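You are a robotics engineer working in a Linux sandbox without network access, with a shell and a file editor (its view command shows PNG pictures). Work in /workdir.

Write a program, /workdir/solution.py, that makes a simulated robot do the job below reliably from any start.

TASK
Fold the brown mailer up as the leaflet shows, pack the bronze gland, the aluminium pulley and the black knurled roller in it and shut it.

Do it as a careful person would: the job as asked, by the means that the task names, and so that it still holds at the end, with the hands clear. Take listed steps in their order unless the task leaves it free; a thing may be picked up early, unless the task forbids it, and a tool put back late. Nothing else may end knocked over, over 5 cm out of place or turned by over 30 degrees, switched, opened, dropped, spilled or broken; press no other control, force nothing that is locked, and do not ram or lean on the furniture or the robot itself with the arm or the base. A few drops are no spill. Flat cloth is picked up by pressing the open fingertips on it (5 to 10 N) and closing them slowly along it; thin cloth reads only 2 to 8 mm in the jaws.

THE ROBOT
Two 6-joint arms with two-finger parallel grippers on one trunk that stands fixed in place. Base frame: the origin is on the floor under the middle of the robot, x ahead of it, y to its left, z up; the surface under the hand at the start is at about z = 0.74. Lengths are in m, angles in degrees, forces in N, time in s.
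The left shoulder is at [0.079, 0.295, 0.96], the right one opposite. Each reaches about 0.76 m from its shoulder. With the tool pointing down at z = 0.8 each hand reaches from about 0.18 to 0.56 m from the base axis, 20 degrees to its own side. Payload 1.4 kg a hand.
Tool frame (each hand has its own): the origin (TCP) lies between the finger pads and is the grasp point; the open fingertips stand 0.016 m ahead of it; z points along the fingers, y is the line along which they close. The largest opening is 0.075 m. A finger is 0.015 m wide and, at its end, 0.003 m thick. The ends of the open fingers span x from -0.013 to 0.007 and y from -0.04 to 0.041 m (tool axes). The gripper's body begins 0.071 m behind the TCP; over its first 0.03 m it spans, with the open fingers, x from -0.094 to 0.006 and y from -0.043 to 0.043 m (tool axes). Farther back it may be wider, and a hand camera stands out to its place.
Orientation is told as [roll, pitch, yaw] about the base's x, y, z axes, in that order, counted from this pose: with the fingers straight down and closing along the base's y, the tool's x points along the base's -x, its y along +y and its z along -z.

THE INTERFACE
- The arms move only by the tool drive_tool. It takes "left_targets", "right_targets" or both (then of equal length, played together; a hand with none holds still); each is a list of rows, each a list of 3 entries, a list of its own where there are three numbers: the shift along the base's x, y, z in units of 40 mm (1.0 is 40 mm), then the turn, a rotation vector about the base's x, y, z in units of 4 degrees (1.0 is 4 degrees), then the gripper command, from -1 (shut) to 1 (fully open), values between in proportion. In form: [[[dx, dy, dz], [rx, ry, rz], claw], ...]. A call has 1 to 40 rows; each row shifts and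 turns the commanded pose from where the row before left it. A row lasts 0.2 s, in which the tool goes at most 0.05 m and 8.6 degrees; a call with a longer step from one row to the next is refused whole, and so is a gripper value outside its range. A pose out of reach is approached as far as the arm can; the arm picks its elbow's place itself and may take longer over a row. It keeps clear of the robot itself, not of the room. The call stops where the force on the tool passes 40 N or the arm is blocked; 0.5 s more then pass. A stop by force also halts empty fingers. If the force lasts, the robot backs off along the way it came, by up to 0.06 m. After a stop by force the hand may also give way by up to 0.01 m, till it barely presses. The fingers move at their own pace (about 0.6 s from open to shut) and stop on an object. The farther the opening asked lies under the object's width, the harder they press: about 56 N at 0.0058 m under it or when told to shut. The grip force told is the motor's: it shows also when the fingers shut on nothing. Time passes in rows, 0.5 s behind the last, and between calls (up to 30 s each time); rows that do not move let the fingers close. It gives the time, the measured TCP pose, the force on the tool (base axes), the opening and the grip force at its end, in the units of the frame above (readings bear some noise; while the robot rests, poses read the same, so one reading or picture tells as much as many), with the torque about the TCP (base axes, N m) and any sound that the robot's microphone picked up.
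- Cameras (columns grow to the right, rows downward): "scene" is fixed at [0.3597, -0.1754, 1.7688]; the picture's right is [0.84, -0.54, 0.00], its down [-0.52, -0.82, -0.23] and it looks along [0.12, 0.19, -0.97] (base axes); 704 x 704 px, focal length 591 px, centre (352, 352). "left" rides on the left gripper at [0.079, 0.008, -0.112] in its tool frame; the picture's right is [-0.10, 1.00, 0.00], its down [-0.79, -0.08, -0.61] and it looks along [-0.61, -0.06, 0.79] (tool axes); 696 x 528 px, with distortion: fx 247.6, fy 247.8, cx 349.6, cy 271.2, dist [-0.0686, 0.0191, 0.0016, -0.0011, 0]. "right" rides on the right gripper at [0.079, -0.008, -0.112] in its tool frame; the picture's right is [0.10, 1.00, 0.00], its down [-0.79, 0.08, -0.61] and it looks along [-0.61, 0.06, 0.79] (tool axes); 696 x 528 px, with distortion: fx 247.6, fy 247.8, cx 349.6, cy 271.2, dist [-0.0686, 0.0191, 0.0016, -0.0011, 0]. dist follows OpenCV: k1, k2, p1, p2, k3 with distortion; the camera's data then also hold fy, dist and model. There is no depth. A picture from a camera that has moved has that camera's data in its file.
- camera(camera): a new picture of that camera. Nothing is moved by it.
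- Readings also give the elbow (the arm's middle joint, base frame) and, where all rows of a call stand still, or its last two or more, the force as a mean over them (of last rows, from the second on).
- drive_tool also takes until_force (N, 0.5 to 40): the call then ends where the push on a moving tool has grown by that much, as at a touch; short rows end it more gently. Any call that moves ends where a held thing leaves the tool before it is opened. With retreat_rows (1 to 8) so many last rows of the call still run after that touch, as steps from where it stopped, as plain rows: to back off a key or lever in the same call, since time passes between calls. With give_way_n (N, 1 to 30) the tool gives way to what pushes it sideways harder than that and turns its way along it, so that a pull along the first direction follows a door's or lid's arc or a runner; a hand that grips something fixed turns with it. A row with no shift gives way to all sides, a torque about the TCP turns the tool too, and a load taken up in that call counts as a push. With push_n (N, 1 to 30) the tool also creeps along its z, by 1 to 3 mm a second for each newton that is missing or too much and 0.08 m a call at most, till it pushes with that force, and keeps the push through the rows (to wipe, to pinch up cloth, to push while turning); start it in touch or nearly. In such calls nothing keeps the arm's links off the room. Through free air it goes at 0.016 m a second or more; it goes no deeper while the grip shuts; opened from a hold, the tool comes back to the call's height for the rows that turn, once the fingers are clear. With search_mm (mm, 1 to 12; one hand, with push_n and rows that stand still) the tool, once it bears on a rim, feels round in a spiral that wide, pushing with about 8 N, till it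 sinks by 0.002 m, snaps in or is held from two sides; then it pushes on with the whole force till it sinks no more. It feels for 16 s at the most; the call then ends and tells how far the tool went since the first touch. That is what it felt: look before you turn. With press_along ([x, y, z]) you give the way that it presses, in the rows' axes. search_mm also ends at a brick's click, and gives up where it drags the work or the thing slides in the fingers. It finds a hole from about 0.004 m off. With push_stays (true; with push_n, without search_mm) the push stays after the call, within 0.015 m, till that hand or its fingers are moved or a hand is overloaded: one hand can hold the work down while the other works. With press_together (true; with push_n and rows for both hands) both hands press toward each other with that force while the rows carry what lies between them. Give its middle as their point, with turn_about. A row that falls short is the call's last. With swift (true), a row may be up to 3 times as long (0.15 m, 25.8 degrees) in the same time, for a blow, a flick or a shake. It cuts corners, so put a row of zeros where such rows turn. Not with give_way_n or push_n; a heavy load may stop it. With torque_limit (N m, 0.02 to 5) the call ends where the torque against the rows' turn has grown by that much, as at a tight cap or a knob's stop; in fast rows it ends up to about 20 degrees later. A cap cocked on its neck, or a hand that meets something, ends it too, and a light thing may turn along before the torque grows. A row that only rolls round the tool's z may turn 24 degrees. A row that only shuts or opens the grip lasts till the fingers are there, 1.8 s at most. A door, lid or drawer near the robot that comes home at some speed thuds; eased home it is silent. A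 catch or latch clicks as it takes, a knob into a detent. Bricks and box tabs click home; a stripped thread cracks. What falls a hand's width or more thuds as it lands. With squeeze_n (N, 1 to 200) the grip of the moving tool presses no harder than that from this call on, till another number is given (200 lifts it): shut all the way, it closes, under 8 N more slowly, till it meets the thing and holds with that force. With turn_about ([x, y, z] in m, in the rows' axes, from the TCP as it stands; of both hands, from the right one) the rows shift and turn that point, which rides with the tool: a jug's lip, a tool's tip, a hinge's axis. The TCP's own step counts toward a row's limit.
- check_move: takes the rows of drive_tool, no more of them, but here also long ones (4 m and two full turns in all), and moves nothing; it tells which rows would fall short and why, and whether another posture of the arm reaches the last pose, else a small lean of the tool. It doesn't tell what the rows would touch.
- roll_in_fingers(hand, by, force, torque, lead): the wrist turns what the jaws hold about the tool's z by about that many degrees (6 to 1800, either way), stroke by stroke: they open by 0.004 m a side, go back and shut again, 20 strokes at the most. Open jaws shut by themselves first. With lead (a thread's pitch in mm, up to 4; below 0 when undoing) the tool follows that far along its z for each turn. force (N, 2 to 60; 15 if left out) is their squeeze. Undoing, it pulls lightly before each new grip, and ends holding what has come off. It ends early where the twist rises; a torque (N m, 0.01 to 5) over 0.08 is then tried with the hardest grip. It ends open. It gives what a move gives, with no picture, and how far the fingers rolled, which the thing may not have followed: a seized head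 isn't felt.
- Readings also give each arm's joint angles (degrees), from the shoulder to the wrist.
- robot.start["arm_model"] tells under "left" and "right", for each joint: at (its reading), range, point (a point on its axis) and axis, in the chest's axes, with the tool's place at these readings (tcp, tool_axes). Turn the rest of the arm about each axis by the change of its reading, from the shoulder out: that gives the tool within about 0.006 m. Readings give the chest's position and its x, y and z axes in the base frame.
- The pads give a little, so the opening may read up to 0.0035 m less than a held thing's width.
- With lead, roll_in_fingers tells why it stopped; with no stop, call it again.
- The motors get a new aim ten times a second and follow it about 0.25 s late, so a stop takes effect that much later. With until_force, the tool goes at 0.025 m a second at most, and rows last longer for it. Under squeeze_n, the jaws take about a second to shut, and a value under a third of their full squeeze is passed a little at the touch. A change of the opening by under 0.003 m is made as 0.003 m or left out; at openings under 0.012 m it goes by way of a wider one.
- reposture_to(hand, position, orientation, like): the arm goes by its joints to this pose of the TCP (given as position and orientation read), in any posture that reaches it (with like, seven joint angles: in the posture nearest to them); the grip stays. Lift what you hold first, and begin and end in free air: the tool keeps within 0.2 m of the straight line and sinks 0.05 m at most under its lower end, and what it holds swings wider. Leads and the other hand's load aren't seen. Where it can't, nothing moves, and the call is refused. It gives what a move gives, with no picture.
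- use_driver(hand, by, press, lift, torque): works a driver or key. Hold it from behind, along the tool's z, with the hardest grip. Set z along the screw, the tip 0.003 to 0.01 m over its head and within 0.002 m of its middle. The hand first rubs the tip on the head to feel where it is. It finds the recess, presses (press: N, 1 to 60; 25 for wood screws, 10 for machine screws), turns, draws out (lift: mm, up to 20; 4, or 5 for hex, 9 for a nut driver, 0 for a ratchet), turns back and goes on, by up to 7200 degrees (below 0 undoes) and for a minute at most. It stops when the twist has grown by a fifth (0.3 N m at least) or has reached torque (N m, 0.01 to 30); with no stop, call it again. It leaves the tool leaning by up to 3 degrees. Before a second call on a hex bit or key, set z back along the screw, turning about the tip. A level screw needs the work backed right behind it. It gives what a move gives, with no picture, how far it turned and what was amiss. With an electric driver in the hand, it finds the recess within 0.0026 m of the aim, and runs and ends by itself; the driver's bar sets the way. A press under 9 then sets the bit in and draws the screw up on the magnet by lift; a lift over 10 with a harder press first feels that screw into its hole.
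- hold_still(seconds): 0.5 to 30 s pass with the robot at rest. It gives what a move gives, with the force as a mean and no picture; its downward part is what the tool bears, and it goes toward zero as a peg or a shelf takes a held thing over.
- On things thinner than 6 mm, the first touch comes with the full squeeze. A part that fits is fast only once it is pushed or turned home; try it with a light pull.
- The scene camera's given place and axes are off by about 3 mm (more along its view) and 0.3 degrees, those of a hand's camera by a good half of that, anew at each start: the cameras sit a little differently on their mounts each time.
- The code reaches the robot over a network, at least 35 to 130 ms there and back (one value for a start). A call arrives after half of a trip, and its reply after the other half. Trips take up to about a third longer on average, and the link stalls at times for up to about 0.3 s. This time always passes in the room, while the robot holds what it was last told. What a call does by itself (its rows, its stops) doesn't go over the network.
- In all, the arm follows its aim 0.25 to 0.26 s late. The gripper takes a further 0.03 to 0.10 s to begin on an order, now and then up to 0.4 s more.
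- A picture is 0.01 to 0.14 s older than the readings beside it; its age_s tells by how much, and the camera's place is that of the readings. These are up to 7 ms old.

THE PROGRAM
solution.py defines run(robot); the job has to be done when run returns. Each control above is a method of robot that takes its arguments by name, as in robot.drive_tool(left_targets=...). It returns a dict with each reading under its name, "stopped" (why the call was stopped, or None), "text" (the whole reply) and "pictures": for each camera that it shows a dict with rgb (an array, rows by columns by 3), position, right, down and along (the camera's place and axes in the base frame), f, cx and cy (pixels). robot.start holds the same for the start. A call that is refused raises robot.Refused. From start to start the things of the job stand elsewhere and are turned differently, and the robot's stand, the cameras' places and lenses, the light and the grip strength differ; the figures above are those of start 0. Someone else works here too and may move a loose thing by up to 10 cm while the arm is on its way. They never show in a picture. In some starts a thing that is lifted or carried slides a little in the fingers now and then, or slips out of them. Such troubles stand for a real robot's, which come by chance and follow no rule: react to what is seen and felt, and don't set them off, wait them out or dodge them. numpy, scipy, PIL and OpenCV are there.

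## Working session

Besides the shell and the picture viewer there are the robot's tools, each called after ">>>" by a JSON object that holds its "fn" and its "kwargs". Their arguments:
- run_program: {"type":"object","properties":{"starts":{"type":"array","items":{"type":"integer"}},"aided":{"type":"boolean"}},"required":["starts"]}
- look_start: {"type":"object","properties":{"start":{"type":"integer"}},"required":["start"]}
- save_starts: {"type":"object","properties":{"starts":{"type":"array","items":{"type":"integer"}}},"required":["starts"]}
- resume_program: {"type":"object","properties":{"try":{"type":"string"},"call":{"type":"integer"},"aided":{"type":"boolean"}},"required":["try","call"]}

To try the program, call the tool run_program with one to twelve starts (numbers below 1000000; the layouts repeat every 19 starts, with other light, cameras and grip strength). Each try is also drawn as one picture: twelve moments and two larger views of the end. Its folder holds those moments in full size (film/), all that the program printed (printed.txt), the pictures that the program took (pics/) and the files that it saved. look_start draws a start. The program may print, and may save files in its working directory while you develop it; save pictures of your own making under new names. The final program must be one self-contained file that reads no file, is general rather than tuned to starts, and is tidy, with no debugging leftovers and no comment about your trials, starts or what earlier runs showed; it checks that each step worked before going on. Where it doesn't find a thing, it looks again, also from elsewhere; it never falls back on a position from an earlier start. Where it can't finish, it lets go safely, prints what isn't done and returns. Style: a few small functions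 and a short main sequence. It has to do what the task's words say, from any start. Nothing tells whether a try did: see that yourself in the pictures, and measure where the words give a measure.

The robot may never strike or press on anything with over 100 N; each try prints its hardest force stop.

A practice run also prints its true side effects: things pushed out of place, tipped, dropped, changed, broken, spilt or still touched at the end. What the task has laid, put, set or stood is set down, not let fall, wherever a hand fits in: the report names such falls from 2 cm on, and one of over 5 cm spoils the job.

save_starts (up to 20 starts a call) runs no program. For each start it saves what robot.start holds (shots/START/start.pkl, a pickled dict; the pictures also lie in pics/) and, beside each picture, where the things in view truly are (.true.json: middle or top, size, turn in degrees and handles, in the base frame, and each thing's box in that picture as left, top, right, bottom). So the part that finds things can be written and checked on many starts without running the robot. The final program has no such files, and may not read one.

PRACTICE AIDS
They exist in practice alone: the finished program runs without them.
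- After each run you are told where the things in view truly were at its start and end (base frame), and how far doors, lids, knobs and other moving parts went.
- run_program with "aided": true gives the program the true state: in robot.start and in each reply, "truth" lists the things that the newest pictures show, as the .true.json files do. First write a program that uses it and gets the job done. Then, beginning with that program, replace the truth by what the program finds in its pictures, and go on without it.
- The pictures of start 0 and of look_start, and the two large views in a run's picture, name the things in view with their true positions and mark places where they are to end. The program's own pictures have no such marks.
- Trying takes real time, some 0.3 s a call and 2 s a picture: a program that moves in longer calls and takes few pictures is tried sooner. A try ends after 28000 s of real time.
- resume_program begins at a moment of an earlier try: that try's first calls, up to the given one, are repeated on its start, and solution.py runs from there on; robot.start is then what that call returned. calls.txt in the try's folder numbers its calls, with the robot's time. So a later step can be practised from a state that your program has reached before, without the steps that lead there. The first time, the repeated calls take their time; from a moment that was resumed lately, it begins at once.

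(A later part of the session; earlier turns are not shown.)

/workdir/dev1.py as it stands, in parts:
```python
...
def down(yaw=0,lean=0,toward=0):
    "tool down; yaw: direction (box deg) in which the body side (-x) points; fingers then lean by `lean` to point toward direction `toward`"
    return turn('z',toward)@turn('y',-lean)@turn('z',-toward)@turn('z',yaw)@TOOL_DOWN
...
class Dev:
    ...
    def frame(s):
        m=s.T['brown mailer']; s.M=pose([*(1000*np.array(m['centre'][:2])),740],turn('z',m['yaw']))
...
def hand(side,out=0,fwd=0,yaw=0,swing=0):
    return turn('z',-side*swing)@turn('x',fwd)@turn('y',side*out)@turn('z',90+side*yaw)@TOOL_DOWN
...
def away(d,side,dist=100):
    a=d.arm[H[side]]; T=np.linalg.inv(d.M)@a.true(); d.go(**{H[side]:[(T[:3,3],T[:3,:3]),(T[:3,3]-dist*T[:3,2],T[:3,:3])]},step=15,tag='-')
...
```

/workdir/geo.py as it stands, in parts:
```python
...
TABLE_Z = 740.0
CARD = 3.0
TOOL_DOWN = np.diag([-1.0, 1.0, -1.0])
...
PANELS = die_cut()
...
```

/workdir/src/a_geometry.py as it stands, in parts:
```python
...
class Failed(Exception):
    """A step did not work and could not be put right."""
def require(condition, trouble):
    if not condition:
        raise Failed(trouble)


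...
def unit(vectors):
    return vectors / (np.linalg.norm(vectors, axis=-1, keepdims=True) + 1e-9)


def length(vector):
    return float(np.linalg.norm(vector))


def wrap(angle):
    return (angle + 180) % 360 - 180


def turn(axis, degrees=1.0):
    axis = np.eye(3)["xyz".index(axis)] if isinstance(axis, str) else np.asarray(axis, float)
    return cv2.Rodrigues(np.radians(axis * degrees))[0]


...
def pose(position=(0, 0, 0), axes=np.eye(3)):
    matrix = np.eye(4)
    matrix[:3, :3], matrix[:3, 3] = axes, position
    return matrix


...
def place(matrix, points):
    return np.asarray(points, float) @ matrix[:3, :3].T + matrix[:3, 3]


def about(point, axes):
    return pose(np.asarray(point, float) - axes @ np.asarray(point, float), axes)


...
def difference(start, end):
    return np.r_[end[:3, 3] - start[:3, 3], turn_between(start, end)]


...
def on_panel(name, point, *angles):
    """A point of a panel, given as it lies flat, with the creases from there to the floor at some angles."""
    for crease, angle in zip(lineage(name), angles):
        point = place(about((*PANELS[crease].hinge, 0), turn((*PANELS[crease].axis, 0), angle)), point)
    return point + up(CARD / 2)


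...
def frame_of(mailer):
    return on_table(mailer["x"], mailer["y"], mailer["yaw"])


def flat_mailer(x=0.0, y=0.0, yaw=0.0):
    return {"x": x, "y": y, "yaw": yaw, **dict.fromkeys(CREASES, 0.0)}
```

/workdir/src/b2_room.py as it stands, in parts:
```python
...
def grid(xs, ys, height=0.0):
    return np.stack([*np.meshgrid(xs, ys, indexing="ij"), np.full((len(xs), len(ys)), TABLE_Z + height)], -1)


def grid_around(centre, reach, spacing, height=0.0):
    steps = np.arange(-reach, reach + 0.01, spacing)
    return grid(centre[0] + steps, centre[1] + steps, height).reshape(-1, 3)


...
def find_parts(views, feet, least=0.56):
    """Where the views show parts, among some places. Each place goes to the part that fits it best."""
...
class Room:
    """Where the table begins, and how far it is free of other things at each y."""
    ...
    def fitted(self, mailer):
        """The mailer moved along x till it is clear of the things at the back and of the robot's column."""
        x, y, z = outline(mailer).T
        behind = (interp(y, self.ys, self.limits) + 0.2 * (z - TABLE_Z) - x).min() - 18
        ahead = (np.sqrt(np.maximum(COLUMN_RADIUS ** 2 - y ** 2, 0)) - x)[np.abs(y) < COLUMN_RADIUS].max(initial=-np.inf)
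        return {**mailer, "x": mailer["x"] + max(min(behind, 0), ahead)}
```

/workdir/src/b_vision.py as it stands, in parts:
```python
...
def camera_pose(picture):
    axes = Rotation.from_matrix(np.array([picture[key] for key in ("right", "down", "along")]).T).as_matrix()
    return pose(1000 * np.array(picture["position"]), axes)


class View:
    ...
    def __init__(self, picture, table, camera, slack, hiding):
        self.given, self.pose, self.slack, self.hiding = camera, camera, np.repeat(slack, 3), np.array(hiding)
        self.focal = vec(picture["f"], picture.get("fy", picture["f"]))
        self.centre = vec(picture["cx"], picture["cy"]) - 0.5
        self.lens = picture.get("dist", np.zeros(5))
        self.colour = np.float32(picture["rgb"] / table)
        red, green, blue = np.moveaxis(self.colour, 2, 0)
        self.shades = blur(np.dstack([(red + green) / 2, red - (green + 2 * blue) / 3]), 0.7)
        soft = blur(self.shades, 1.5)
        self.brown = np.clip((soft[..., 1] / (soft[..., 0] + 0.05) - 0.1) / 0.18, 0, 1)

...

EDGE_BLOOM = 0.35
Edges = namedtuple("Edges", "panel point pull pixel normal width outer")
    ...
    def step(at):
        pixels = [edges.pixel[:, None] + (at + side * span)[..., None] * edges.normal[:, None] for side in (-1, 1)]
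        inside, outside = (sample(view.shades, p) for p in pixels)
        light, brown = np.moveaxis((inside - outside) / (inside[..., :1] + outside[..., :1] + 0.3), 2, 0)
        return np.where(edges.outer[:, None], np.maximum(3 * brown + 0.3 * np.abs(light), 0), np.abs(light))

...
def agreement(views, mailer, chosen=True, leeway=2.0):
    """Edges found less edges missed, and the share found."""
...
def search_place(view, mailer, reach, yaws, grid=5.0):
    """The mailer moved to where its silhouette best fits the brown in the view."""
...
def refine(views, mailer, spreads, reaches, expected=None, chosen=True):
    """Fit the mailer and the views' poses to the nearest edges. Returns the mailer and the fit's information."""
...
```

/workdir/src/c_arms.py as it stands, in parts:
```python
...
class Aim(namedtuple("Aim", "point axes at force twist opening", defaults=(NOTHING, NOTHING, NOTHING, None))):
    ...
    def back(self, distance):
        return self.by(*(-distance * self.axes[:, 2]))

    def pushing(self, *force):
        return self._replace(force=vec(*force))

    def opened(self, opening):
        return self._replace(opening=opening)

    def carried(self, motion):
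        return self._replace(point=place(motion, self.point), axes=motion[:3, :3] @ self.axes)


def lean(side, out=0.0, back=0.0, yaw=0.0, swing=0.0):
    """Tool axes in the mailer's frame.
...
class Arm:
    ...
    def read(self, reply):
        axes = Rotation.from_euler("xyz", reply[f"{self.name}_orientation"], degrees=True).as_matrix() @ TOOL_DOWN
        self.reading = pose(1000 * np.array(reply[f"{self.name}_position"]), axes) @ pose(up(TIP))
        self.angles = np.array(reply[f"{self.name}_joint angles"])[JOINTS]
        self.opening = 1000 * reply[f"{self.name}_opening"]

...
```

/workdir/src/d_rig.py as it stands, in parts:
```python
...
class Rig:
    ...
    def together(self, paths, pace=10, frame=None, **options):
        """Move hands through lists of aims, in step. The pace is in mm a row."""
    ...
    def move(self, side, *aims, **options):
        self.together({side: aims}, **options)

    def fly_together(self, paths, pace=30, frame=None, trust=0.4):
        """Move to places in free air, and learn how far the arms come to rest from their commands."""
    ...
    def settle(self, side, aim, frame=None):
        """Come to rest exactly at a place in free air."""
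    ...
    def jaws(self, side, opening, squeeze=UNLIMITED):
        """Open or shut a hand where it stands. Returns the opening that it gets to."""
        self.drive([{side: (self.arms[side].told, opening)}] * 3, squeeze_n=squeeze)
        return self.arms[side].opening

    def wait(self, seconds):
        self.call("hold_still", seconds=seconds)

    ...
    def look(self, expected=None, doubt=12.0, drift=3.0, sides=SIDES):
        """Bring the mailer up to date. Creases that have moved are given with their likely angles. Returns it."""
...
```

```bash
cd /workdir; sed -i 's/EDGE_BLOOM = 0.35/EDGE_BLOOM = 0.4/' src/b_vision.py
cat > src/e_prepare.py <<'E'


# ---------------------------------------------------------------- getting ready

STATION = {"x": 392.0, "y": 0.0, "yaw": -90.0}
TABLE_TOP = grid(np.arange(200, 880, 5.0), np.arange(-570, 571, 5.0)).reshape(-1, 3)
PARKING_Y = 440.0
PRESS_SPOTS = np.array([(side * x, y, 0) for side in SIDES for x, y in
                        ((205, 0), (131, 0), (118, 87), (118, -87), (112, 175), (50, 255), (60, 170), (60, -90))])


def from_shoulder(side, points):
    return np.asarray(points)[..., :2] - (60, -300 * side)


def reaching(side, point, tilt):
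    """Tool axes over a point of the table, with the fingers tilted away from the shoulder."""
    x, y = from_shoulder(side, point)
    return turn("z", np.degrees(np.arctan2(y, x))) @ turn("y", -tilt) @ TOOL_DOWN


def stand_aside(rig, x=230, y=430, tilt=0):
    aims = {side: [Aim(vec(x, -side * y, 200), reaching(side, (x, -side * y), tilt))] for side in SIDES}
    rig.fly_together(aims, 40, TABLE)


def stand_by(rig, sides=SIDES):
    """Hands to where they are clear of the mailer and their cameras see it."""
    rig.fly_together({side: [Aim(vec(side * 235, -20, 160), lean(side, 30, 15))] for side in sides}, 35, frame_of(STATION))


def find_blank(rig):
    for x, y in ((230, 430), (380, 480)):
        stand_aside(rig, x, y)
        view = rig.view()
        view.slack = np.repeat((4, 0.3), 3)
        mailer = search_place(view, flat_mailer(420), 260, range(0, 360, 6), 8)
        mailer, _ = refine([view], mailer, {"x": 50, "y": 50, "yaw": 20}, (10, 6, 4, 3, 2.5))
        if agreement([view], mailer)[1] > 0.62:
            rig.mailer, rig.scene = mailer, view.pose
            rig.feet = find_parts([view], TABLE_TOP)
            rig.room = Room(view, mailer, rig.feet.values())
            return
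    raise Failed("the flat mailer is not to be seen")


def sight_blank(rig, side):
    """Learn from a hand's picture of the flat mailer where its camera truly is."""
    arm, view = rig.arms[side], rig.view(side)
    if len(arm.sightings) < 3:
        seeming = search_place(view, rig.mailer, 44, range(-9, 10, 3), 4)
        view.pose = frame_of(rig.mailer) @ np.linalg.inv(frame_of(seeming)) @ view.pose
    view.slack = np.repeat((12, 3), 3)
    _, information = refine([view], rig.mailer, {}, (20, 14, 9, 6, 4, 3, 2.5))
    score, share = agreement([view], rig.mailer)
    if share > 0.65 and score > 30:
        arm.calibrate(view.reported, view.pose, information[-6:, -6:])


def calibrate(rig):
    """Show the flat mailer to both hands' cameras from postures like those of the job."""
    for arm in rig.arms.values():
        arm.sightings = []
    before = rig.look(sides=())
    for x, y, z, *attitude in ((150, 0, 160, 0, 0, 0), (130, 110, 110, 10, 25, 35), (140, -50, 100, 35, 0, 90), (140, -20, 90, 5, -12, 90),
                               (110, 40, 130, 62, 0, 90), (120, 20, 100, 0, 42, 0), (170, -10, 90, 55, 5, 0), (110, 150, 100, 55, 0, 0, 15)):
        rig.fly_together({side: [Aim(vec(side * x, y, z), lean(side, *attitude))] for side in SIDES}, 35, frame_of(STATION))
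        for side in SIDES:
            sight_blank(rig, side)
    stand_by(rig)
    after = rig.look(sides=())
    require(length(difference(frame_of(before), frame_of(after))) < 2.5, "the mailer moved while it was measured")
    require(all(len(arm.sightings) >= 5 for arm in rig.arms.values()), "a hand's camera does not make out the mailer")


# ---------------------------------------------------------------- handling the parts

def search_for(rig, part):
    """Look for a part all over the table, from more and more places."""
    for posture in ((230, 430, 0), (330, 230, 5), (470, 400, 25), (480, 160, 30)):
        stand_aside(rig, *posture)
        found = find_parts([rig.view(), rig.view(LEFT), rig.view(RIGHT)], TABLE_TOP)
        if part in found:
            rig.feet[part] = found[part]
            return
    raise Failed(f"the {part.name} is not to be seen")


def side_of(foot):
    return LEFT if foot[1] > 0 else RIGHT


def tilt_for(foot):
    return interp(length(from_shoulder(side_of(foot), foot)), (380, 500, 600, 700), (0, 22, 37, 52))


def grip_at(side, foot, tilt):
    axes = reaching(side, foot, tilt)
    return Aim(vec(*(foot[:2] + 6 * axes[:2, 2]), foot[2] - TABLE_Z + 4), axes)


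def holds(rig, side, part):
    return abs(rig.arms[side].opening + 2 - 2 * part.radius) < 7


def pick_up(rig, part, least_tilt):
    """Take a part off the table. Returns the hand's side and its tilt."""
    if part not in rig.feet:
        search_for(rig, part)
    for _ in range(5):
        foot = rig.feet[part]
        side, tilt = side_of(foot), max(tilt_for(foot), least_tilt)
        rig.fly(side, grip_at(side, foot, tilt).by(0, 0, 100).opened(FULL_OPENING), grip_at(side, foot, tilt).by(0, 0, 50), frame=TABLE)
        found = find_parts([rig.view(side)], grid_around(foot, 130, 4))
        if part not in found:
            search_for(rig, part)
            continue
        rig.feet[part] = found[part]
        if length(found[part] - foot) < 20:
            grip = grip_at(side, found[part], tilt)
            rig.move(side, grip.by(0, 0, 25), grip, pace=15, frame=TABLE)
            rig.jaws(side, 0, 55)
            if holds(rig, side, part):
                rig.move(side, grip.by(0, 0, 30), pace=15, frame=TABLE)
                return side, tilt
            rig.jaws(side, FULL_OPENING)
    raise Failed(f"the {part.name} cannot be picked up")


def park(rig, part):
    """Set a part down at the side, out of the mailer's way and within easy reach."""
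    for _ in range(4):
        if part not in rig.feet:
            search_for(rig, part)
        if abs(rig.feet[part][1]) > PARKING_Y - 35 and tilt_for(rig.feet[part]) < 30:
            return
        side, tilt = pick_up(rig, part, 15)
        spots = [vec(x, -side * PARKING_Y, TABLE_Z) for x in (365, 455, 545)]
        others = [foot for other, foot in rig.feet.items() if other != part]
        spot = max(spots, key=lambda spot: min([length(spot - foot) for foot in others] + [85]))
        grip = grip_at(side, spot, max(tilt, tilt_for(spot)))
        rig.move(side, grip.by(0, 0, 30), pace=25, frame=TABLE)
        if holds(rig, side, part):
            rig.move(side, grip.by(0, 0, 10), grip, frame=TABLE)
            rig.feet[part] = spot
        rig.jaws(side, FULL_OPENING)
        rig.fly(side, grip.by(0, 0, 40), grip.by(0, 0, 110), frame=TABLE)
        seen = find_parts([rig.view(side)], grid_around(spot, 40, 4))
        rig.feet = {**{other: foot for other, foot in rig.feet.items() if other != part}, **seen}
    raise Failed(f"the {part.name} cannot be put aside")


# ---------------------------------------------------------------- moving the mailer

def way_to(rig, goal):
    """The shift and turn that take the mailer to a goal, as far as the room allows."""
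    goal, now = rig.room.fitted({**rig.mailer, **goal}), rig.mailer
    return vec(goal["x"] - now["x"], goal["y"] - now["y"], wrap(goal["yaw"] - now["yaw"]))


def arrived(way, distance=12, angle=4):
    return length(way[:2]) < distance and abs(way[2]) < angle


def frames_along(rig, way):
    stages = [{name: rig.mailer[name] + share * change for name, change in zip(("x", "y", "yaw"), way)}
              for share in np.linspace(0, 1, 2 + int(abs(way[2]) / 12))[1:]]
    return [frame_of(rig.mailer)] + [frame_of(rig.room.fitted({**rig.mailer, **stage})) for stage in stages]


def expect_at(rig, frame):
    rig.mailer = {**rig.mailer, "x": frame[0, 3], "y": frame[1, 3], "yaw": np.degrees(np.arctan2(frame[1, 0], frame[0, 0]))}


def stroke(rig, way, press=9.0):
    """Slide the flat mailer under one fingertip of each hand."""
    frames = frames_along(rig, way)
    tracks = np.array([place(frame, PRESS_SPOTS) for frame in frames]).swapaxes(0, 1) - up(TABLE_Z - 2)
    reach = {side: np.linalg.norm(from_shoulder(side, tracks), axis=2) for side in SIDES}
    usable = {side: np.flatnonzero(((tracks[..., 0] > max(265, rig.room.near_edge + 20)) & (abs(reach[side] - 370) < 130)).all(1))
              for side in SIDES}
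    pairs = [((tracks[i, :, 1] - tracks[j, :, 1]).min(), i, j) for i in usable[LEFT] for j in usable[RIGHT]]
    require(pairs and max(pairs)[0] > 100, "the hands cannot reach the mailer")
    paths = {}
    for side, spot in zip(SIDES, max(pairs)[1:]):
        axes = turn("z", STATION["yaw"]) @ lean(side, 20, interp(reach[side][spot].max(), (400, 520), (0, 18)), 90)
        paths[side] = [Aim(point, axes).pushing(0, 0, -press) for point in tracks[spot]]
    rig.fly_together({side: [path[0].pushing(0, 0, 0).by(0, 0, z).opened(0) for z in (60, 7)] for side, path in paths.items()}, 40, TABLE)
    rig.together({side: [path[0]] * 2 for side, path in paths.items()}, 10, TABLE)
    rig.together({side: [b.pushing(*(b.force + (0.35 * press + 1.5) * unit(b.point - a.point))) for a, b in zip(path, path[1:])]
                  for side, path in paths.items()}, 15, TABLE)
    rig.fly_together({side: [path[-1]] + [path[-1].pushing(0, 0, 0).by(0, 0, z) for z in (2, 70)] for side, path in paths.items()}, 25, TABLE)
    expect_at(rig, frames[-1])
    rig.look(drift=22)


def working_side(rig):
    """The side that the lid points to while the front wall is folded."""
    return RIGHT if abs(wrap(rig.mailer["yaw"] + 180)) < 90 else LEFT


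def slide_sideways(rig):
    """Turn the flat mailer so that its front wall faces one of the hands."""
    stand_by(rig)
    rig.look()
    side = working_side(rig)
    for _ in range(9):
        way = way_to(rig, {"x": STATION["x"], "y": -45.0 * side, "yaw": -90.0 - 72 * side})
        if arrived(way):
            return
        stroke(rig, vec(*(way[:2] * min(1.1, 130 / length(way[:2]))), np.clip(1.15 * way[2], -42, 42)))
    raise Failed("the mailer does not slide to its place")
E
cat > src/f_fold.py <<'E'


# ---------------------------------------------------------------- folding in general

ELASTIC_ANGLE = 9.5
DWELL = 6.0


def fold_for(rig, rest, most):
    """How far a crease has to be folded to stay at an angle once it has sprung back."""
    return min(ELASTIC_ANGLE + rest / rig.kept_share, most)


def rest_after(rig, fold):
    return rig.kept_share * (fold - ELASTIC_ANGLE)


def stages(start, end, step):
    return np.linspace(start, end, 2 + int(abs(end - start) / step))[1:]


def sweep(rig, side, arc, angles, force, most):
    """Push a finger along an arc of aims, and learn the load from how far it lags."""
    drift = np.zeros(3)
    for number, angle in enumerate([*angles] + [angles[-1]] * 3):
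        aim, ahead = arc(angle), unit(arc(angle + 1).point - arc(angle - 1).point)
        drift -= ahead * (drift @ ahead)
        rig.move(side, aim.by(*drift).pushing(*(force * ahead)), pace=12)
        lag = aim.point - rig.here(side, aim.at).point
        if number + 1 >= len(angles) and (lag @ ahead < 2.5 or force == most):
            return
        force = np.clip(force + 0.2 * lag @ ahead, 0, most)
        drift += np.clip(0.6 * (lag - ahead * (lag @ ahead)), -4, 4)


def press_over(rig, side, arc, crease, target):
    """Press the front or back wall on from 135 degrees, which bends its ears back. Returns the angle reached."""
    outward, force, angle = -PANELS[crease].hinge[1] / -54, 5.0, 135.0
    while angle < target - 1 and force < 29:
        rig.move(side, arc(angle + 3).pushing(0, -0.25 * outward * force, -force))
        _, y, z = rig.here(side).point
        angle = 183 - np.degrees(np.arctan2(z - CARD / 2, 54 - outward * y))
        force += np.clip(0.5 * (target - angle), 1.5, 5)
    return min(angle, 165)


def hold_down(rig, side, aim, force, approach=110):
    rig.fly(side, aim.by(0, 0, 2).back(approach).opened(0), aim.by(0, 0, 4), pace=25)
    rig.move(side, aim.pushing(0, 0, -force), pace=12)


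def back_away(rig, side, distance):
    here = rig.here(side)
    rig.fly(side, here, here.back(distance), pace=18)


def pinch_up(rig, side, spot, outward, squeeze, angles):
    """With one fingertip on the floor, pinch the edge of the front or back wall and roll the hand to lift it."""
    def rolled(angle, gap):
        return Aim(vec(*spot, CARD), lean(side, 0, outward * angle, 90), (0, outward * side * gap, 0))

    gap = rig.arms[side].told_opening / 2 + 2
    rig.fly(side, rolled(-2, gap).by(0, 0, 50), rolled(-2, gap).by(0, 0, 15))
    rig.settle(side, rolled(-2, gap).by(0, 0, 6))
    force = (0, -4 * outward, -24)
    rig.move(side, rolled(-2, gap), rolled(-2, gap).pushing(0, 0, -24), rolled(-2, gap).pushing(*force))
    gap = rig.jaws(side, 0, squeeze) / 2 + 2
    require(gap > 25, "the fingers missed the wall's edge")
    for angle in angles:
        rig.move(side, rolled(angle, gap).pushing(*force)._replace(twist=vec(0.25 * outward, 0, 0)))
    return rolled(angles[-1], FULL_OPENING / 2 + 1)


def end_pinch(rig, side, pinch, way_out):
    rig.together({side: [pinch.pushing(0, 0, -12).opened(FULL_OPENING)]}, 40, squeeze_n=UNLIMITED)
    rig.fly(side, pinch, pinch.by(*way_out), pace=20)


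# ---------------------------------------------------------------- the front and back walls

def fold_front(rig):
    """Fold the front wall further and further till it stays nearly upright, and so learn how the card springs back."""
    holder = working_side(rig)
    pusher = -holder

    def arc(angle, radius=None):
        point = (55 * pusher, -54 - (radius or interp(angle, (20, 45, 130), (51, 52, 54))), interp(angle, (20, 50), (-9, -3)))
        axes = lean(pusher, interp(angle, (20, 60, 140), (58, 55, 25)), swing=interp(angle, (20, 90, 140), (95, 100, 115)))
        return Aim(on_panel("front", point, angle), axes)

    angle = rig.look()["front"]
    wedge = Aim(vec(55 * pusher, -135, 10), arc(0).axes)
    rig.fly(pusher, wedge.by(0, -55, 60).opened(0), wedge.by(0, -50, 15))
    if angle < 16:
        rig.jaws(holder, FULL_OPENING)
        pinch = pinch_up(rig, holder, (22 * holder, -47), -1, 14, (6, 12, 17, 22))
        require(rig.look({"front": 20}, 6)["front"] > 12, "the front wall did not lift")
        rig.move(pusher, wedge, arc(17), arc(23), pace=15)
        end_pinch(rig, holder, pinch, (0, 25, 35))
        angle = 23
    else:
        rig.move(pusher, wedge.by(0, 0, 0.3 * angle), arc(angle - 8), pace=15)
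    hold_down(rig, holder, Aim(vec(-15 * holder, 15, CARD), lean(holder, 0, -25, 90)), 20, 35)
    target = fold_for(rig, 82, 162) if rig.kept_share else 100
    for _ in range(4):
        sweep(rig, pusher, arc, stages(angle, min(target, 140), 16), 5, 9)
        if target > 138:
            press_over(rig, pusher, arc, "front", target)
        rig.wait(DWELL)
        folded = rig.look({"front": target, **dict.fromkeys(ears("front"), min(0, 2.5 * (138 - target)))})["front"]
        require(folded > 60, "the finger slipped off the front wall")
        angle = 0.45 * folded
        rig.move(pusher, *map(arc, stages(folded, angle, 20)), pace=25)
        rest = rig.look({"front": 0.6 * folded, **dict.fromkeys(ears("front"), rig.mailer["left front ear"] / 2)}, 15)["front"]
        rig.kept_share = np.clip(rest / (folded - ELASTIC_ANGLE), 0.4, 0.95)
        if rest > 77 or target > 160:
            break
        target = max(fold_for(rig, 83, 162), folded + 5)
    rig.fly(pusher, arc(angle, 90), Aim(vec(100 * pusher, -230, 130), lean(pusher, 30, swing=80)))
    back_away(rig, holder, 110)
    require(rig.look({"front": rest}, 4)["front"] > 66, "the front wall does not stay up")


def ears(wall):
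    return [f"{word} {wall} ear" for word in SIDES.values()]


def front_grip(side, angle, x=40, out=35):
    return Aim(on_panel("front", (side * x, -96, 0), angle), lean(side, out, 90 - angle, 90))


def grip_front(rig, side, squeeze=30, **posture):
    grip = front_grip(side, np.clip(rig.mailer["front"], 78, 98), **posture)
    rig.fly(side, grip.by(0, 0, 80).opened(36), grip.by(0, 0, 40))
    rig.settle(side, grip)
    require(rig.jaws(side, 0, squeeze) > 1.0, "the fingers missed the front wall")


def let_go_upward(rig, side, opening, height=55):
    here = rig.here(side)
    rig.move(side, here, pace=25)
    rig.jaws(side, opening)
    rig.fly(side, here.by(0, 0, height), pace=20)


def carry(rig):
    """Take the mailer by its front wall and bring it to the station, with the lid away from the robot."""
    for _ in range(4):
        way = way_to(rig, STATION)
        if arrived(way, 10, 4):
            return
        side = working_side(rig)
        grip_front(rig, side, 15, x=25, out=8)
        frames, here = frames_along(rig, way), rig.here(side)
        rig.move(side, *[here.carried(np.linalg.inv(frames[0]) @ frame) for frame in frames[1:]], pace=20)
        expect_at(rig, frames[-1])
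        let_go_upward(rig, side, 36, 70)
        stand_by(rig)
        rig.look({"front": rig.mailer["front"]}, 6, drift=12)
    raise Failed("the mailer does not follow the hand")


def raise_back(rig):
    """Lift the back wall, with the lid on it, far enough for a finger to get behind."""
    def arc(angle, x=-62):
        return Aim(on_panel("back", (x, 240, -8), angle), lean(LEFT, 60, swing=interp(angle, (0, 60, 100), (22, 5, -5))))

    angle = rig.look()["back"]
    if angle > 28:
        return
    rig.fly(LEFT, Aim(vec(-200, 100, 110), arc(0).axes, opening=0), Aim(vec(-130, 235, 60), arc(0).axes))
    if angle < 9:
        rig.jaws(RIGHT, 70)
        pinch = pinch_up(rig, RIGHT, (109, 48.9), 1, 18, (8, 15, 20))
        require(rig.look({"back": 13, "right back ear": 6}, 5)["back"] > 8, "the back wall did not lift")
        rig.move(LEFT, arc(6, -120), arc(6), arc(13), pace=20)
        end_pinch(rig, RIGHT, pinch, (5, -25, 45))
    else:
        rig.move(LEFT, arc(angle - 4, -120), arc(angle - 4), pace=20)
    hold_down(rig, RIGHT, Aim(vec(55, -10, CARD), lean(RIGHT, 30, 8, 90)), 15, 60)
    fold = fold_for(rig, 48, 92)
    rig.move(LEFT, *map(arc, stages(15, fold, 15)), pace=20)
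    rig.fly(LEFT, *map(arc, stages(fold, 30, 15)), arc(30, -130), pace=25)
    back_away(rig, RIGHT, 110)
    stand_by(rig)
    require(rig.look({"back": 42, **dict.fromkeys(ears("back"), 0)})["back"] > 28, "the back wall does not stay raised")


def fold_back(rig):
    """Fold the back wall over so far that it will stay upright."""
    def arc(angle):
        point = (-55, 54 + interp(angle, (95, 130), (190, 56)), interp(angle, (95, 130), (-8, -3)))
        axes = lean(LEFT, interp(angle, (45, 95, 130, 170), (68, 62, 30, 20)), 0, interp(angle, (95, 135), (0, 80)),
                    interp(angle, (45, 90, 120, 170), (8, -8, -25, -10)))
        return Aim(on_panel("back", point, angle), axes)

    def beside(angle):
        return Aim(arc(angle).point - (55, 0, 0), lean(LEFT, 62, swing=20), opening=0)

    start, target = min(rig.look()["back"], 90) - 10, fold_for(rig, 93, 159)
    hold_down(rig, RIGHT, Aim(vec(185, 0, CARD), lean(RIGHT, 35)), 20)
    rig.move(LEFT, beside(start), *map(arc, [start, *stages(start, min(target, 100), 16)]), pace=20)
    if target > 136:
        rig.move(LEFT, *map(arc, (110, 120, 130, 138)), pace=20)
        target = press_over(rig, LEFT, arc, "back", target)
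    else:
        sweep(rig, LEFT, arc, stages(100, target, 10), 2, 8)
    rig.wait(DWELL + 4)
    rig.fly(LEFT, arc(target), *map(arc, stages(target, 76, 10)), beside(76), pace=25)
    back_away(rig, RIGHT, 70)
    stand_by(rig)
    cammed = dict.fromkeys(ears("back"), min(0, 2 * (138 - target)))
    require(rig.look({"back": 92, "lid": 0, **cammed}, drift=5)["back"] > 80, "the back wall does not stay up")


def set_back_upright(rig, side=RIGHT):
    """Nudge the back wall till it stands just short of upright, where the side walls pass both it and the wings."""
    extra = 0.0
    for _ in range(5):
        angle = rig.mailer["back"]
        if 85 < angle < 90.7:
            return
        way = np.sign(88 - angle)

        def arc(at, x=60):
            axes = lean(side, 62, swing=interp(at, (45, 100), (15, -5))) if way > 0 else lean(side, 30, 56)
            return Aim(on_panel("back", (side * x, 204, -5 * way), at), axes, opening=0)

        clear = angle - 12 * way
        rig.fly(side, arc(clear, 200), arc(clear))
        for _ in range(3):
            rig.move(side, arc(88 + way * (extra - 1.5)).pushing(0, -0.7 * way, 0), pace=8)
            rig.move(side, arc(88 - 14 * way), pace=15)
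            angle = rig.look({"back": 88}, 5, sides=(-side,))["back"]
            if way * (88 - angle) < 2.5:
                break
            extra += way * (88 - angle)
        rig.fly(side, arc(88 - 14 * way, 200))
        stand_by(rig, [side])
        extra = 0.0
    raise Failed("the back wall does not stay upright")


# ---------------------------------------------------------------- the ears

def hold_by_front(rig, side, angle):
    """Grip the front wall, stand it at an angle, draw the mailer to the station and press it down."""
    grip_front(rig, side)
    frames = frames_along(rig, way_to(rig, STATION))
    expect_at(rig, frames[-1])
    rig.move(side, front_grip(side, angle), front_grip(side, angle), front_grip(side, angle).pushing(0, 0, -14), pace=12)
    rig.look({"front": angle}, 4, drift=max(3, length(difference(frames[0], frames[-1])) / 2))


def fold_back_ear(rig, side, target):
    name, wall = f"{SIDES[side]} back ear", min(rig.mailer["back"], 90)

    def arc(angle):
        point = (side * interp(angle, (120, 170), (136, 132)), interp(angle, (0, 40, 90), (65, 67, 78)), -4)
        axes = lean(side, interp(angle, (120, 170), (60, 52)), swing=interp(angle, (0, 90, 140, 175), (0, 5, 30, 55)))
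        return Aim(on_panel(name, point, angle, interp(angle, (30, 90, 140), (wall, min(wall, 89), 78))), axes)

    way_in = ((220, 20, 100), (190, 116, 50), (113, 116, 16), (116, 88, 13))
    rig.fly(side, *[Aim(vec(side * x, y, z), arc(0).axes, opening=0) for x, y, z in way_in], pace=25, trust=0)
    sweep(rig, side, arc, stages(-45, target, 19), 2, 5)
    rig.wait(DWELL)
    rig.fly(side, *map(arc, stages(target, 75, 20)), arc(75).by(side * 50, -10, 60), pace=25)
    return rig.look({name: rest_after(rig, target), "back": 82})[name]


def fold_front_ear(rig, side, target, opening=55):
    name, wall = f"{SIDES[side]} front ear", rig.mailer["front"]

    def arc(angle):
        axes = lean(side, 40, 0, 90, interp(angle, (0, 90), (15, 0)))
        return Aim(on_panel(name, (side * 133, -85, -4), angle, wall), axes, (0, -side * (opening / 2 + 1), 0), opening=opening)

    start = min(rig.mailer[name], 85) - 25
    rig.fly(side, arc(start).by(side * 40, 0, 100), arc(start).by(0, 0, 70), arc(start))
    sweep(rig, side, arc, stages(start, target, 22), 1.5, 5)
    rig.wait(DWELL)
    rig.fly(side, *map(arc, stages(target, 72, 20)), arc(72).by(0, 0, 70), pace=25)
    return rig.look({name: rest_after(rig, target)})[name]


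def fold_ears(rig, side):
    """Fold both ears of one side in, while the other hand holds the front wall."""
    hold_by_front(rig, -side, 84)
    for wall, fold in (("back", fold_back_ear), ("front", fold_front_ear)):
        target = fold_for(rig, 98, 176)
        for _ in range(3):
            if rig.mailer[f"{SIDES[side]} {wall} ear"] < 87:
                target = min(176, target + max(0, 98 - fold(rig, side, target)) / rig.kept_share)
        require(rig.mailer[f"{SIDES[side]} {wall} ear"] > 82, f"the {SIDES[side]} {wall} ear does not stay in")
    let_go_upward(rig, -side, 30)
    stand_by(rig)
    rig.look({"front": 84}, 4)


# ---------------------------------------------------------------- the double side walls

def side_wall(side, outer, top, inner):
    return {f"{SIDES[side]} {name}": angle for name, angle in (("outer", outer), ("top", top), ("inner", inner))}


def straddle(side, x=94, z=22):
    """The fingers on both sides of a double wall, with the palm on its top."""
    axes, palm = lean(side, 0, 46), vec(6, 0, -75)
    return Aim(vec(side * x, 32, z) + axes @ palm, axes, palm)


def lift_side_wall(rig, side):
    """Tip the mailer so that a finger gets under the flat side wall, set it down again and raise the wall."""
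    def arc(angle):
        point = on_panel(f"{SIDES[side]} outer", (side * 216.3, -5, interp(angle, (20, 50), (-9, -3))), angle)
        return Aim(point, lean(side, interp(angle, (20, 50, 90), (58, 50, 25)), interp(angle, (20, 60, 90), (0, 20, 30))))

    if f"{SIDES[-side]} inner" in rig.locked:
        rig.fly(-side, straddle(-side).by(0, -20, 70).opened(40), straddle(-side).by(0, -10, 35))
        rig.settle(-side, straddle(-side, z=28))
        rig.move(-side, straddle(-side).pushing(0, 0, -12))
        require(rig.jaws(-side, 0, 25) > 5, "the fingers missed the double wall")
        grip, tipping = straddle(-side, 95, 23), pose(up(6)) @ about((-100 * side, 0, 0), turn("y", -6 * side))
    else:
        hold_by_front(rig, -side, 90)
        grip, tipping = front_grip(-side, 90), pose(up(10)) @ about((0, 54, 0), turn("x", -9) @ turn("y", -3 * side))
    wedge = Aim(vec(side * 255, -5, 12), arc(0).axes, opening=0)
    rig.together({-side: [grip, grip.carried(tipping)], side: [wedge.by(-side * 35, -15, 140), wedge.by(side * 7, 0, 58)]}, 20)
    rig.move(side, wedge, wedge.by(-side * 35, 0, 0), pace=15)
    rig.together({-side: [grip, grip.pushing(0, 0, -13)], side: [arc(17), arc(22)]})
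    require(rig.look(side_wall(side, 14, 7, 6), 6, drift=4)[f"{SIDES[side]} outer"] > 7, "the finger did not get under the side wall")
    rig.move(side, *map(arc, (35, 50, 65, 80, 90)), pace=15)
    require(rig.look(side_wall(side, 83, 8, 7), 8)[f"{SIDES[side]} outer"] > 70, "the side wall did not come up")


def roll_side_wall(rig, side):
    """With one finger behind the raised wall, roll its inner half over the ears and down."""
    def rolling(x, z, out, push=(0, 0), opening=48):
        point = vec(side * x, interp(z, (30, 100), (28, 10)), z)
        axes = lean(side, out, interp(z, (30, 100), (46, 35)))
        return Aim(point, axes, (0, side * opening / 2, 0), vec(side * push[0], 0, push[1]), opening=opening)

    rig.move(side, *[rolling(101, 116, 25, opening=opening) for opening in (10, 20, 30, 40, 48)])
    rig.move(side, rolling(85, 112, 25, (-2.5, 0)), rolling(70, 99, 25, (-2, -2)), rolling(66, 78, 25, (-1, -4)),
             rolling(65, 68, 25, (0, -4.5)), pace=8)
    rig.move(side, rolling(56, 65, 25, (-2, -4)), rolling(54, 47, 15, (-2, -3)), pace=8)
    rig.move(side, rolling(53, 32, 8, (-2, -2)), pace=8)
    for opening in (34, 21):
        rig.jaws(side, opening)
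        rig.move(side, straddle(side, 99 - opening / 2, 28), pace=8)


def seat_side_wall(rig, side):
    """Squeeze the double wall, ease the grip and press on its top till the tabs click into the floor."""
    rig.clicks = 0
    for _ in range(3):
        rig.jaws(side, 0, 30)
        rig.move(side, straddle(side, z=27), pace=8)
        rig.jaws(side, 14)
        rig.jaws(side, 0, 10)
        for force in (12, 20, 25):
            rig.move(side, straddle(side).pushing(0, 0, -force), pace=8)
            if rig.clicks >= 2:
                return
        rig.move(side, straddle(side, z=28), pace=15)
        rig.jaws(side, 20)


def leave_side_wall(rig, side):
    rig.move(side, straddle(side, z=27), pace=25)
    rig.jaws(side, 50)
    rig.fly(side, straddle(side).by(0, -20, 78), pace=20)


def close_side(rig, side):
    """Raise one side wall, roll it in over the ears and lock it."""
    first = f"{SIDES[-side]} inner" not in rig.locked
    if first:
        set_back_upright(rig, side)
    lift_side_wall(rig, side)
    roll_side_wall(rig, side)
    seat_side_wall(rig, side)
    leave_side_wall(rig, side)
    let_go_upward(rig, -side, 30) if first else leave_side_wall(rig, -side)
    stand_by(rig)
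    closed = {**side_wall(side, 90, 80, 99), f"{SIDES[side]} back ear": 90, f"{SIDES[side]} front ear": 90}
    rig.mailer = {**rig.mailer, **closed}
    seen = rig.look({**side_wall(side, 90, 80, 99), "front": 90, "back": 90}, 5, drift=5)
    require(rig.clicks or abs(seen[f"{SIDES[side]} outer"] - 90) < 3, f"the {SIDES[side]} wall did not lock")
    rig.mailer = {**rig.mailer, **closed}
    rig.locked |= set(closed)
E
cat > src/g_shut.py <<'E'


# ---------------------------------------------------------------- packing

PLACES = dict(zip(PARTS, ((-1, -20, 16, 46), (1, 22, 16, 45), (0, 0, -20, 0))))


def pack(rig, part):
    """Set a part down in the open mailer. The large ones are then pushed along to make room."""
    way, x, y, end = PLACES[part]
    side, tilt = pick_up(rig, part, 33 if way else 18)
    grip = Aim(vec(x, y + 3, CARD + 5), lean(side, 0, tilt))
    rig.move(side, rig.here(side).by(0, 0, 10), Aim(vec(side * 190, -20, 45), grip.axes), pace=30)
    rig.move(side, Aim(vec(side * 150, -15, 105), grip.axes), grip.by(0, -12, 97), grip.by(0, 0, 45), pace=30)
    if holds(rig, side, part):
        miss = (grip.point - rig.here(side).point) * (1, 1, 0)
        rig.move(side, grip.by(*miss).by(0, 0, 15), grip.by(*miss))
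    rig.jaws(side, 2 * part.radius + 7)
    rig.fly(side, grip.by(0, 0, 28), pace=12)
    if way:
        behind = Aim(vec(x - way * (part.radius + 10), y + 1, 10), grip.axes)
        rig.jaws(side, 0)
        rig.move(side, behind.by(0, 0, 25), behind, behind.by(way * (end + 7) - x, 0, 0).pushing(way, 0, 0))
        rig.move(side, behind.by(way * (end + 1) - x, 0, 20), pace=12)
    rig.fly(side, Aim(vec(0, -15, 125), grip.axes), pace=25)
    stand_by(rig, [side])
    rig.look()
    require(is_packed(rig, part), f"the {part.name} is not in the mailer")


def is_packed(rig, part):
    floor = place(frame_of(rig.mailer) @ pose(up(CARD - TABLE_Z)), grid(np.arange(-70, 71, 3.0), np.arange(-33, 34, 3.0)).reshape(-1, 3))
    return part in find_parts([rig.view(), rig.view(LEFT), rig.view(RIGHT)], floor, 0.42)


# ---------------------------------------------------------------- the lid

def lid_grip(side):
    return Aim(vec(side * 72, 53, 128), lean(side, 68, 0, 90))


def hold_lid(rig, side):
    rig.fly(side, Aim(vec(side * 210, 10, 150), lean(side, 40, 10, 45), opening=34), lid_grip(side).back(95), lid_grip(side).back(40))
    rig.settle(side, lid_grip(side))
    require(rig.jaws(side, 0, 45) > 1.0, "the fingers missed the lid")
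    rig.move(side, lid_grip(side).pushing(0, 0, -8))
    rig.look()


def release_sideways(rig, side, aim, opening):
    rig.move(side, aim, pace=25)
    rig.jaws(side, opening)
    rig.fly(side, aim.back(100), pace=18)


def fold_flap(rig):
    def arc(angle, x=45):
        point = on_panel("flap", (x, 271.5, interp(angle, (0, 90), (-7, -3))), angle, 0, 90)
        return Aim(point, lean(RIGHT, interp(angle, (0, 90), (62, 52)), interp(angle, (60, 125), (0, 45))), opening=0)

    target = fold_for(rig, 75, 140)
    for _ in range(3):
        start = rig.mailer["flap"] - 25
        if start > 42:
            return
        rig.fly(RIGHT, Aim(vec(200, 20, 200), arc(0).axes, opening=0), arc(start, 170), arc(start))
        sweep(rig, RIGHT, arc, stages(start, target, 20), 1.5, 6)
        rig.wait(DWELL)
        rig.fly(RIGHT, *map(arc, stages(target, 45, 20)), arc(45, 170), pace=25)
        target = min(target + (75 - rig.look({"flap": 75})["flap"]) / rig.kept_share, 145)
    raise Failed("the flap does not stay folded")


def wing_pinch(side, angle=0):
    """Both a folded wing and the lid between the fingers, with the lid at an angle."""
    grip = Aim(vec(side * 57, 51, 114.5), lean(side, interp(angle, (15, 60), (70, 72)), 0, 90))
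    return grip.carried(about((0, 54, 67.5), turn("x", angle)))


def fold_wing(rig, side, opening=58):
    """Sweep a wing round with one finger of the open hand, then pinch it to the lid."""
    name = f"{SIDES[side]} wing"

    def arc(angle):
        point = on_panel(name, (side * 127, interp(angle, (0, 90), (162.5, 168.5)), -4), angle, 0, 90)
        axes = lean(side, 70, 0, 90, interp(angle, (0, 90), (10, 0)))
        return Aim(point, axes, (0, side * (opening / 2 + 1), 0), opening=opening)

    rig.fly(side, arc(0).by(side * 73, -8, 40), arc(0).by(side * 58, 14, 15), arc(0).by(0, 14, 0))
    rig.move(side, *[arc(angle).pushing(*(2.5 * unit(arc(angle + 1).point - arc(angle).point))) for angle in range(0, 141, 20)], pace=12)
    rig.move(side, wing_pinch(side), pace=8)
    require(rig.jaws(side, 0, 28) > 4, f"the {name} is not between the fingers")
    rig.move(side, wing_pinch(side).pushing(0, 0, -8))
    rig.look({name: 172}, 4)


def crease_lid(rig):
    """Bend the lid forward by its pinched wings, so that it will shut without pushing the mailer away."""
    def bent(side, angle, force):
        push = force * turn("x", angle) @ (0, -1, 0) - up(interp(angle, (0, 40), (5, 1)))
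        return wing_pinch(side, angle).pushing(*push)

    rig.together({side: [bent(side, angle, 1) for angle in (10, 20, 30, 40, 48)] for side in SIDES})
    rig.wait(DWELL)
    rest = rest_after(rig, 48)
    rig.together({side: [bent(side, 38, 0), wing_pinch(side, rest)] for side in SIDES})
    for side in SIDES:
        rig.jaws(side, 44)
    rig.fly_together({side: [wing_pinch(side, rest).back(100)] for side in SIDES}, 15)
    rig.look({"lid": rest, **{f"{word} wing": rest_after(rig, 172) for word in SIDES.values()}})


def fold_lid_parts(rig):
    """Fold the flap and the wings while one hand or the other holds the lid."""
    hold_lid(rig, LEFT)
    fold_flap(rig)
    fold_wing(rig, RIGHT)
    release_sideways(rig, LEFT, lid_grip(LEFT), 30)
    fold_wing(rig, LEFT)
    crease_lid(rig)
    require(min(rig.mailer[f"{word} wing"] for word in SIDES.values()) > 88, "a wing does not stay folded")


def shut(rig):
    """Push the lid down with one hand while the other guides the flap in behind the front wall."""
    def on_lid(angle, x=-15):
        axes = lean(LEFT, interp(angle, (0, 50, 90), (62, 50, 35)), interp(angle, (50, 90), (0, 10)), 0, interp(angle, (0, 40), (4, 0)))
        return Aim(on_panel("lid", (x, 205, -interp(angle, (50, 90), (7, 3))), angle, 90), axes, opening=0)

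    def pressed(angle, force):
        return on_lid(angle).pushing(*(force * turn("x", angle) @ (0, -1, 0)))

    def on_flap(angle, lid=50, gap=4):
        return Aim(on_panel("flap", (20, 266.5, -gap), angle, lid, 90), lean(RIGHT, 46, 11, 90, 8))

    start, flap, aside = min(rig.mailer["lid"], 45), rig.mailer["flap"], Aim(vec(180, -60, 150), lean(RIGHT, 48, 0, 90), opening=0)
    rig.fly_together({LEFT: [Aim(vec(-190, 50, 160), lean(LEFT, 58, 10, 0, 10), opening=0), on_lid(start - 18, -110), on_lid(start - 12)],
                      RIGHT: [aside]})
    sweep(rig, LEFT, on_lid, (start, (start + 50) / 2, 50), 0.5, 3)
    rig.look({"lid": 47}, 5)
    rig.move(RIGHT, on_flap(flap - 9, gap=28)._replace(axes=aside.axes), on_flap(flap - 5, gap=12), pace=20)
    sweep(rig, RIGHT, on_flap, stages(flap - 10, 112, 14), 1, 5)
    rig.together({RIGHT: [on_flap(112, 54).pushing(0, 3, 0)], LEFT: [pressed(54, 2)]}, 8)
    rig.move(LEFT, *[pressed(angle, 2.5) for angle in (58, 62, 68)], pace=8)
    rig.fly(RIGHT, Aim(vec(35, -70, 95), on_flap(112).axes), aside, pace=20)
    rig.look({"lid": 63, "flap": 107}, 5)
    rig.move(LEFT, *[pressed(angle, 4) for angle in (75, 83, 90)], pressed(90, 12), pace=8)
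    rig.wait(DWELL)
    rig.fly(LEFT, on_lid(90), on_lid(90).by(-15, 0, 60), pace=20)
    stand_by(rig)
    rig.wait(DWELL)
    require(rig.look({"lid": 90, "flap": 88}, 5)["lid"] > 87, "the lid does not stay shut")
E
cat > src/h_main.py <<'E'


# ---------------------------------------------------------------- the job

def let_go(rig):
    """Take all pressure off, open the hands and bring them clear."""
    for side, arm in rig.arms.items():
        here = rig.here(side)
        rig.move(side, here, pace=25)
        rig.jaws(side, min(arm.opening + 45, FULL_OPENING) if arm.opening > 2 else 0)
        rig.fly(side, here.back(35).by(0, 0, 45), here.back(70).by(0, 0, max(45, 120 - here.point[2])), pace=18)
    stand_by(rig)


def attempt(rig, step, *arguments, tries=3):
    """Do a step; after a failure let go, look anew and try again. Returns what went wrong in the end, if anything."""
    trouble = None
    for _ in range(tries):
        try:
            if trouble and rig.room:
                rig.look({name: rig.mailer[name] for name in CREASES}, 20, drift=16)
            step(rig, *arguments)
            return None
        except Failed as failure:
            trouble = failure
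        try:
            let_go(rig)
        except Failed:
            pass
    return trouble


STEPS = [
    ("find the mailer", find_blank),
    ("measure the arms", calibrate),
    *[(f"put the {part.name} aside", park, part) for part in PARTS],
    ("turn the mailer", slide_sideways),
    ("fold the front wall", fold_front),
    ("turn the mailer back", carry),
    ("raise the back wall", raise_back),
    ("make room for the back wall", carry),
    ("fold the back wall", fold_back),
    *[(f"fold the {SIDES[side]} ears", fold_ears, side) for side in (LEFT, RIGHT)],
    *[(f"roll in the {SIDES[side]} wall", close_side, side) for side in (RIGHT, LEFT)],
    *[(f"pack the {part.name}", pack, part) for part in PARTS],
    ("fold the flap and the wings", fold_lid_parts),
    ("shut the lid", shut),
]


def run(robot):
    rig = Rig(robot)
    for number, (_, step, *arguments) in enumerate(STEPS):
        trouble = attempt(rig, step, *arguments)
        if trouble:
            print(f"Stopped because {trouble}. Not done:", "; ".join(name for name, *_ in STEPS[number:]))
            return
    print("The mailer is folded, packed and shut.")
E
python3 - <<'E'
s=open('/workdir/src/b_vision.py').read()
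s=s.replace("        self.focal = vec(","        self.reported = camera_pose(picture)\n        self.focal = vec(")
open('/workdir/src/b_vision.py','w').write(s)
E
```

```text
(no output)
```

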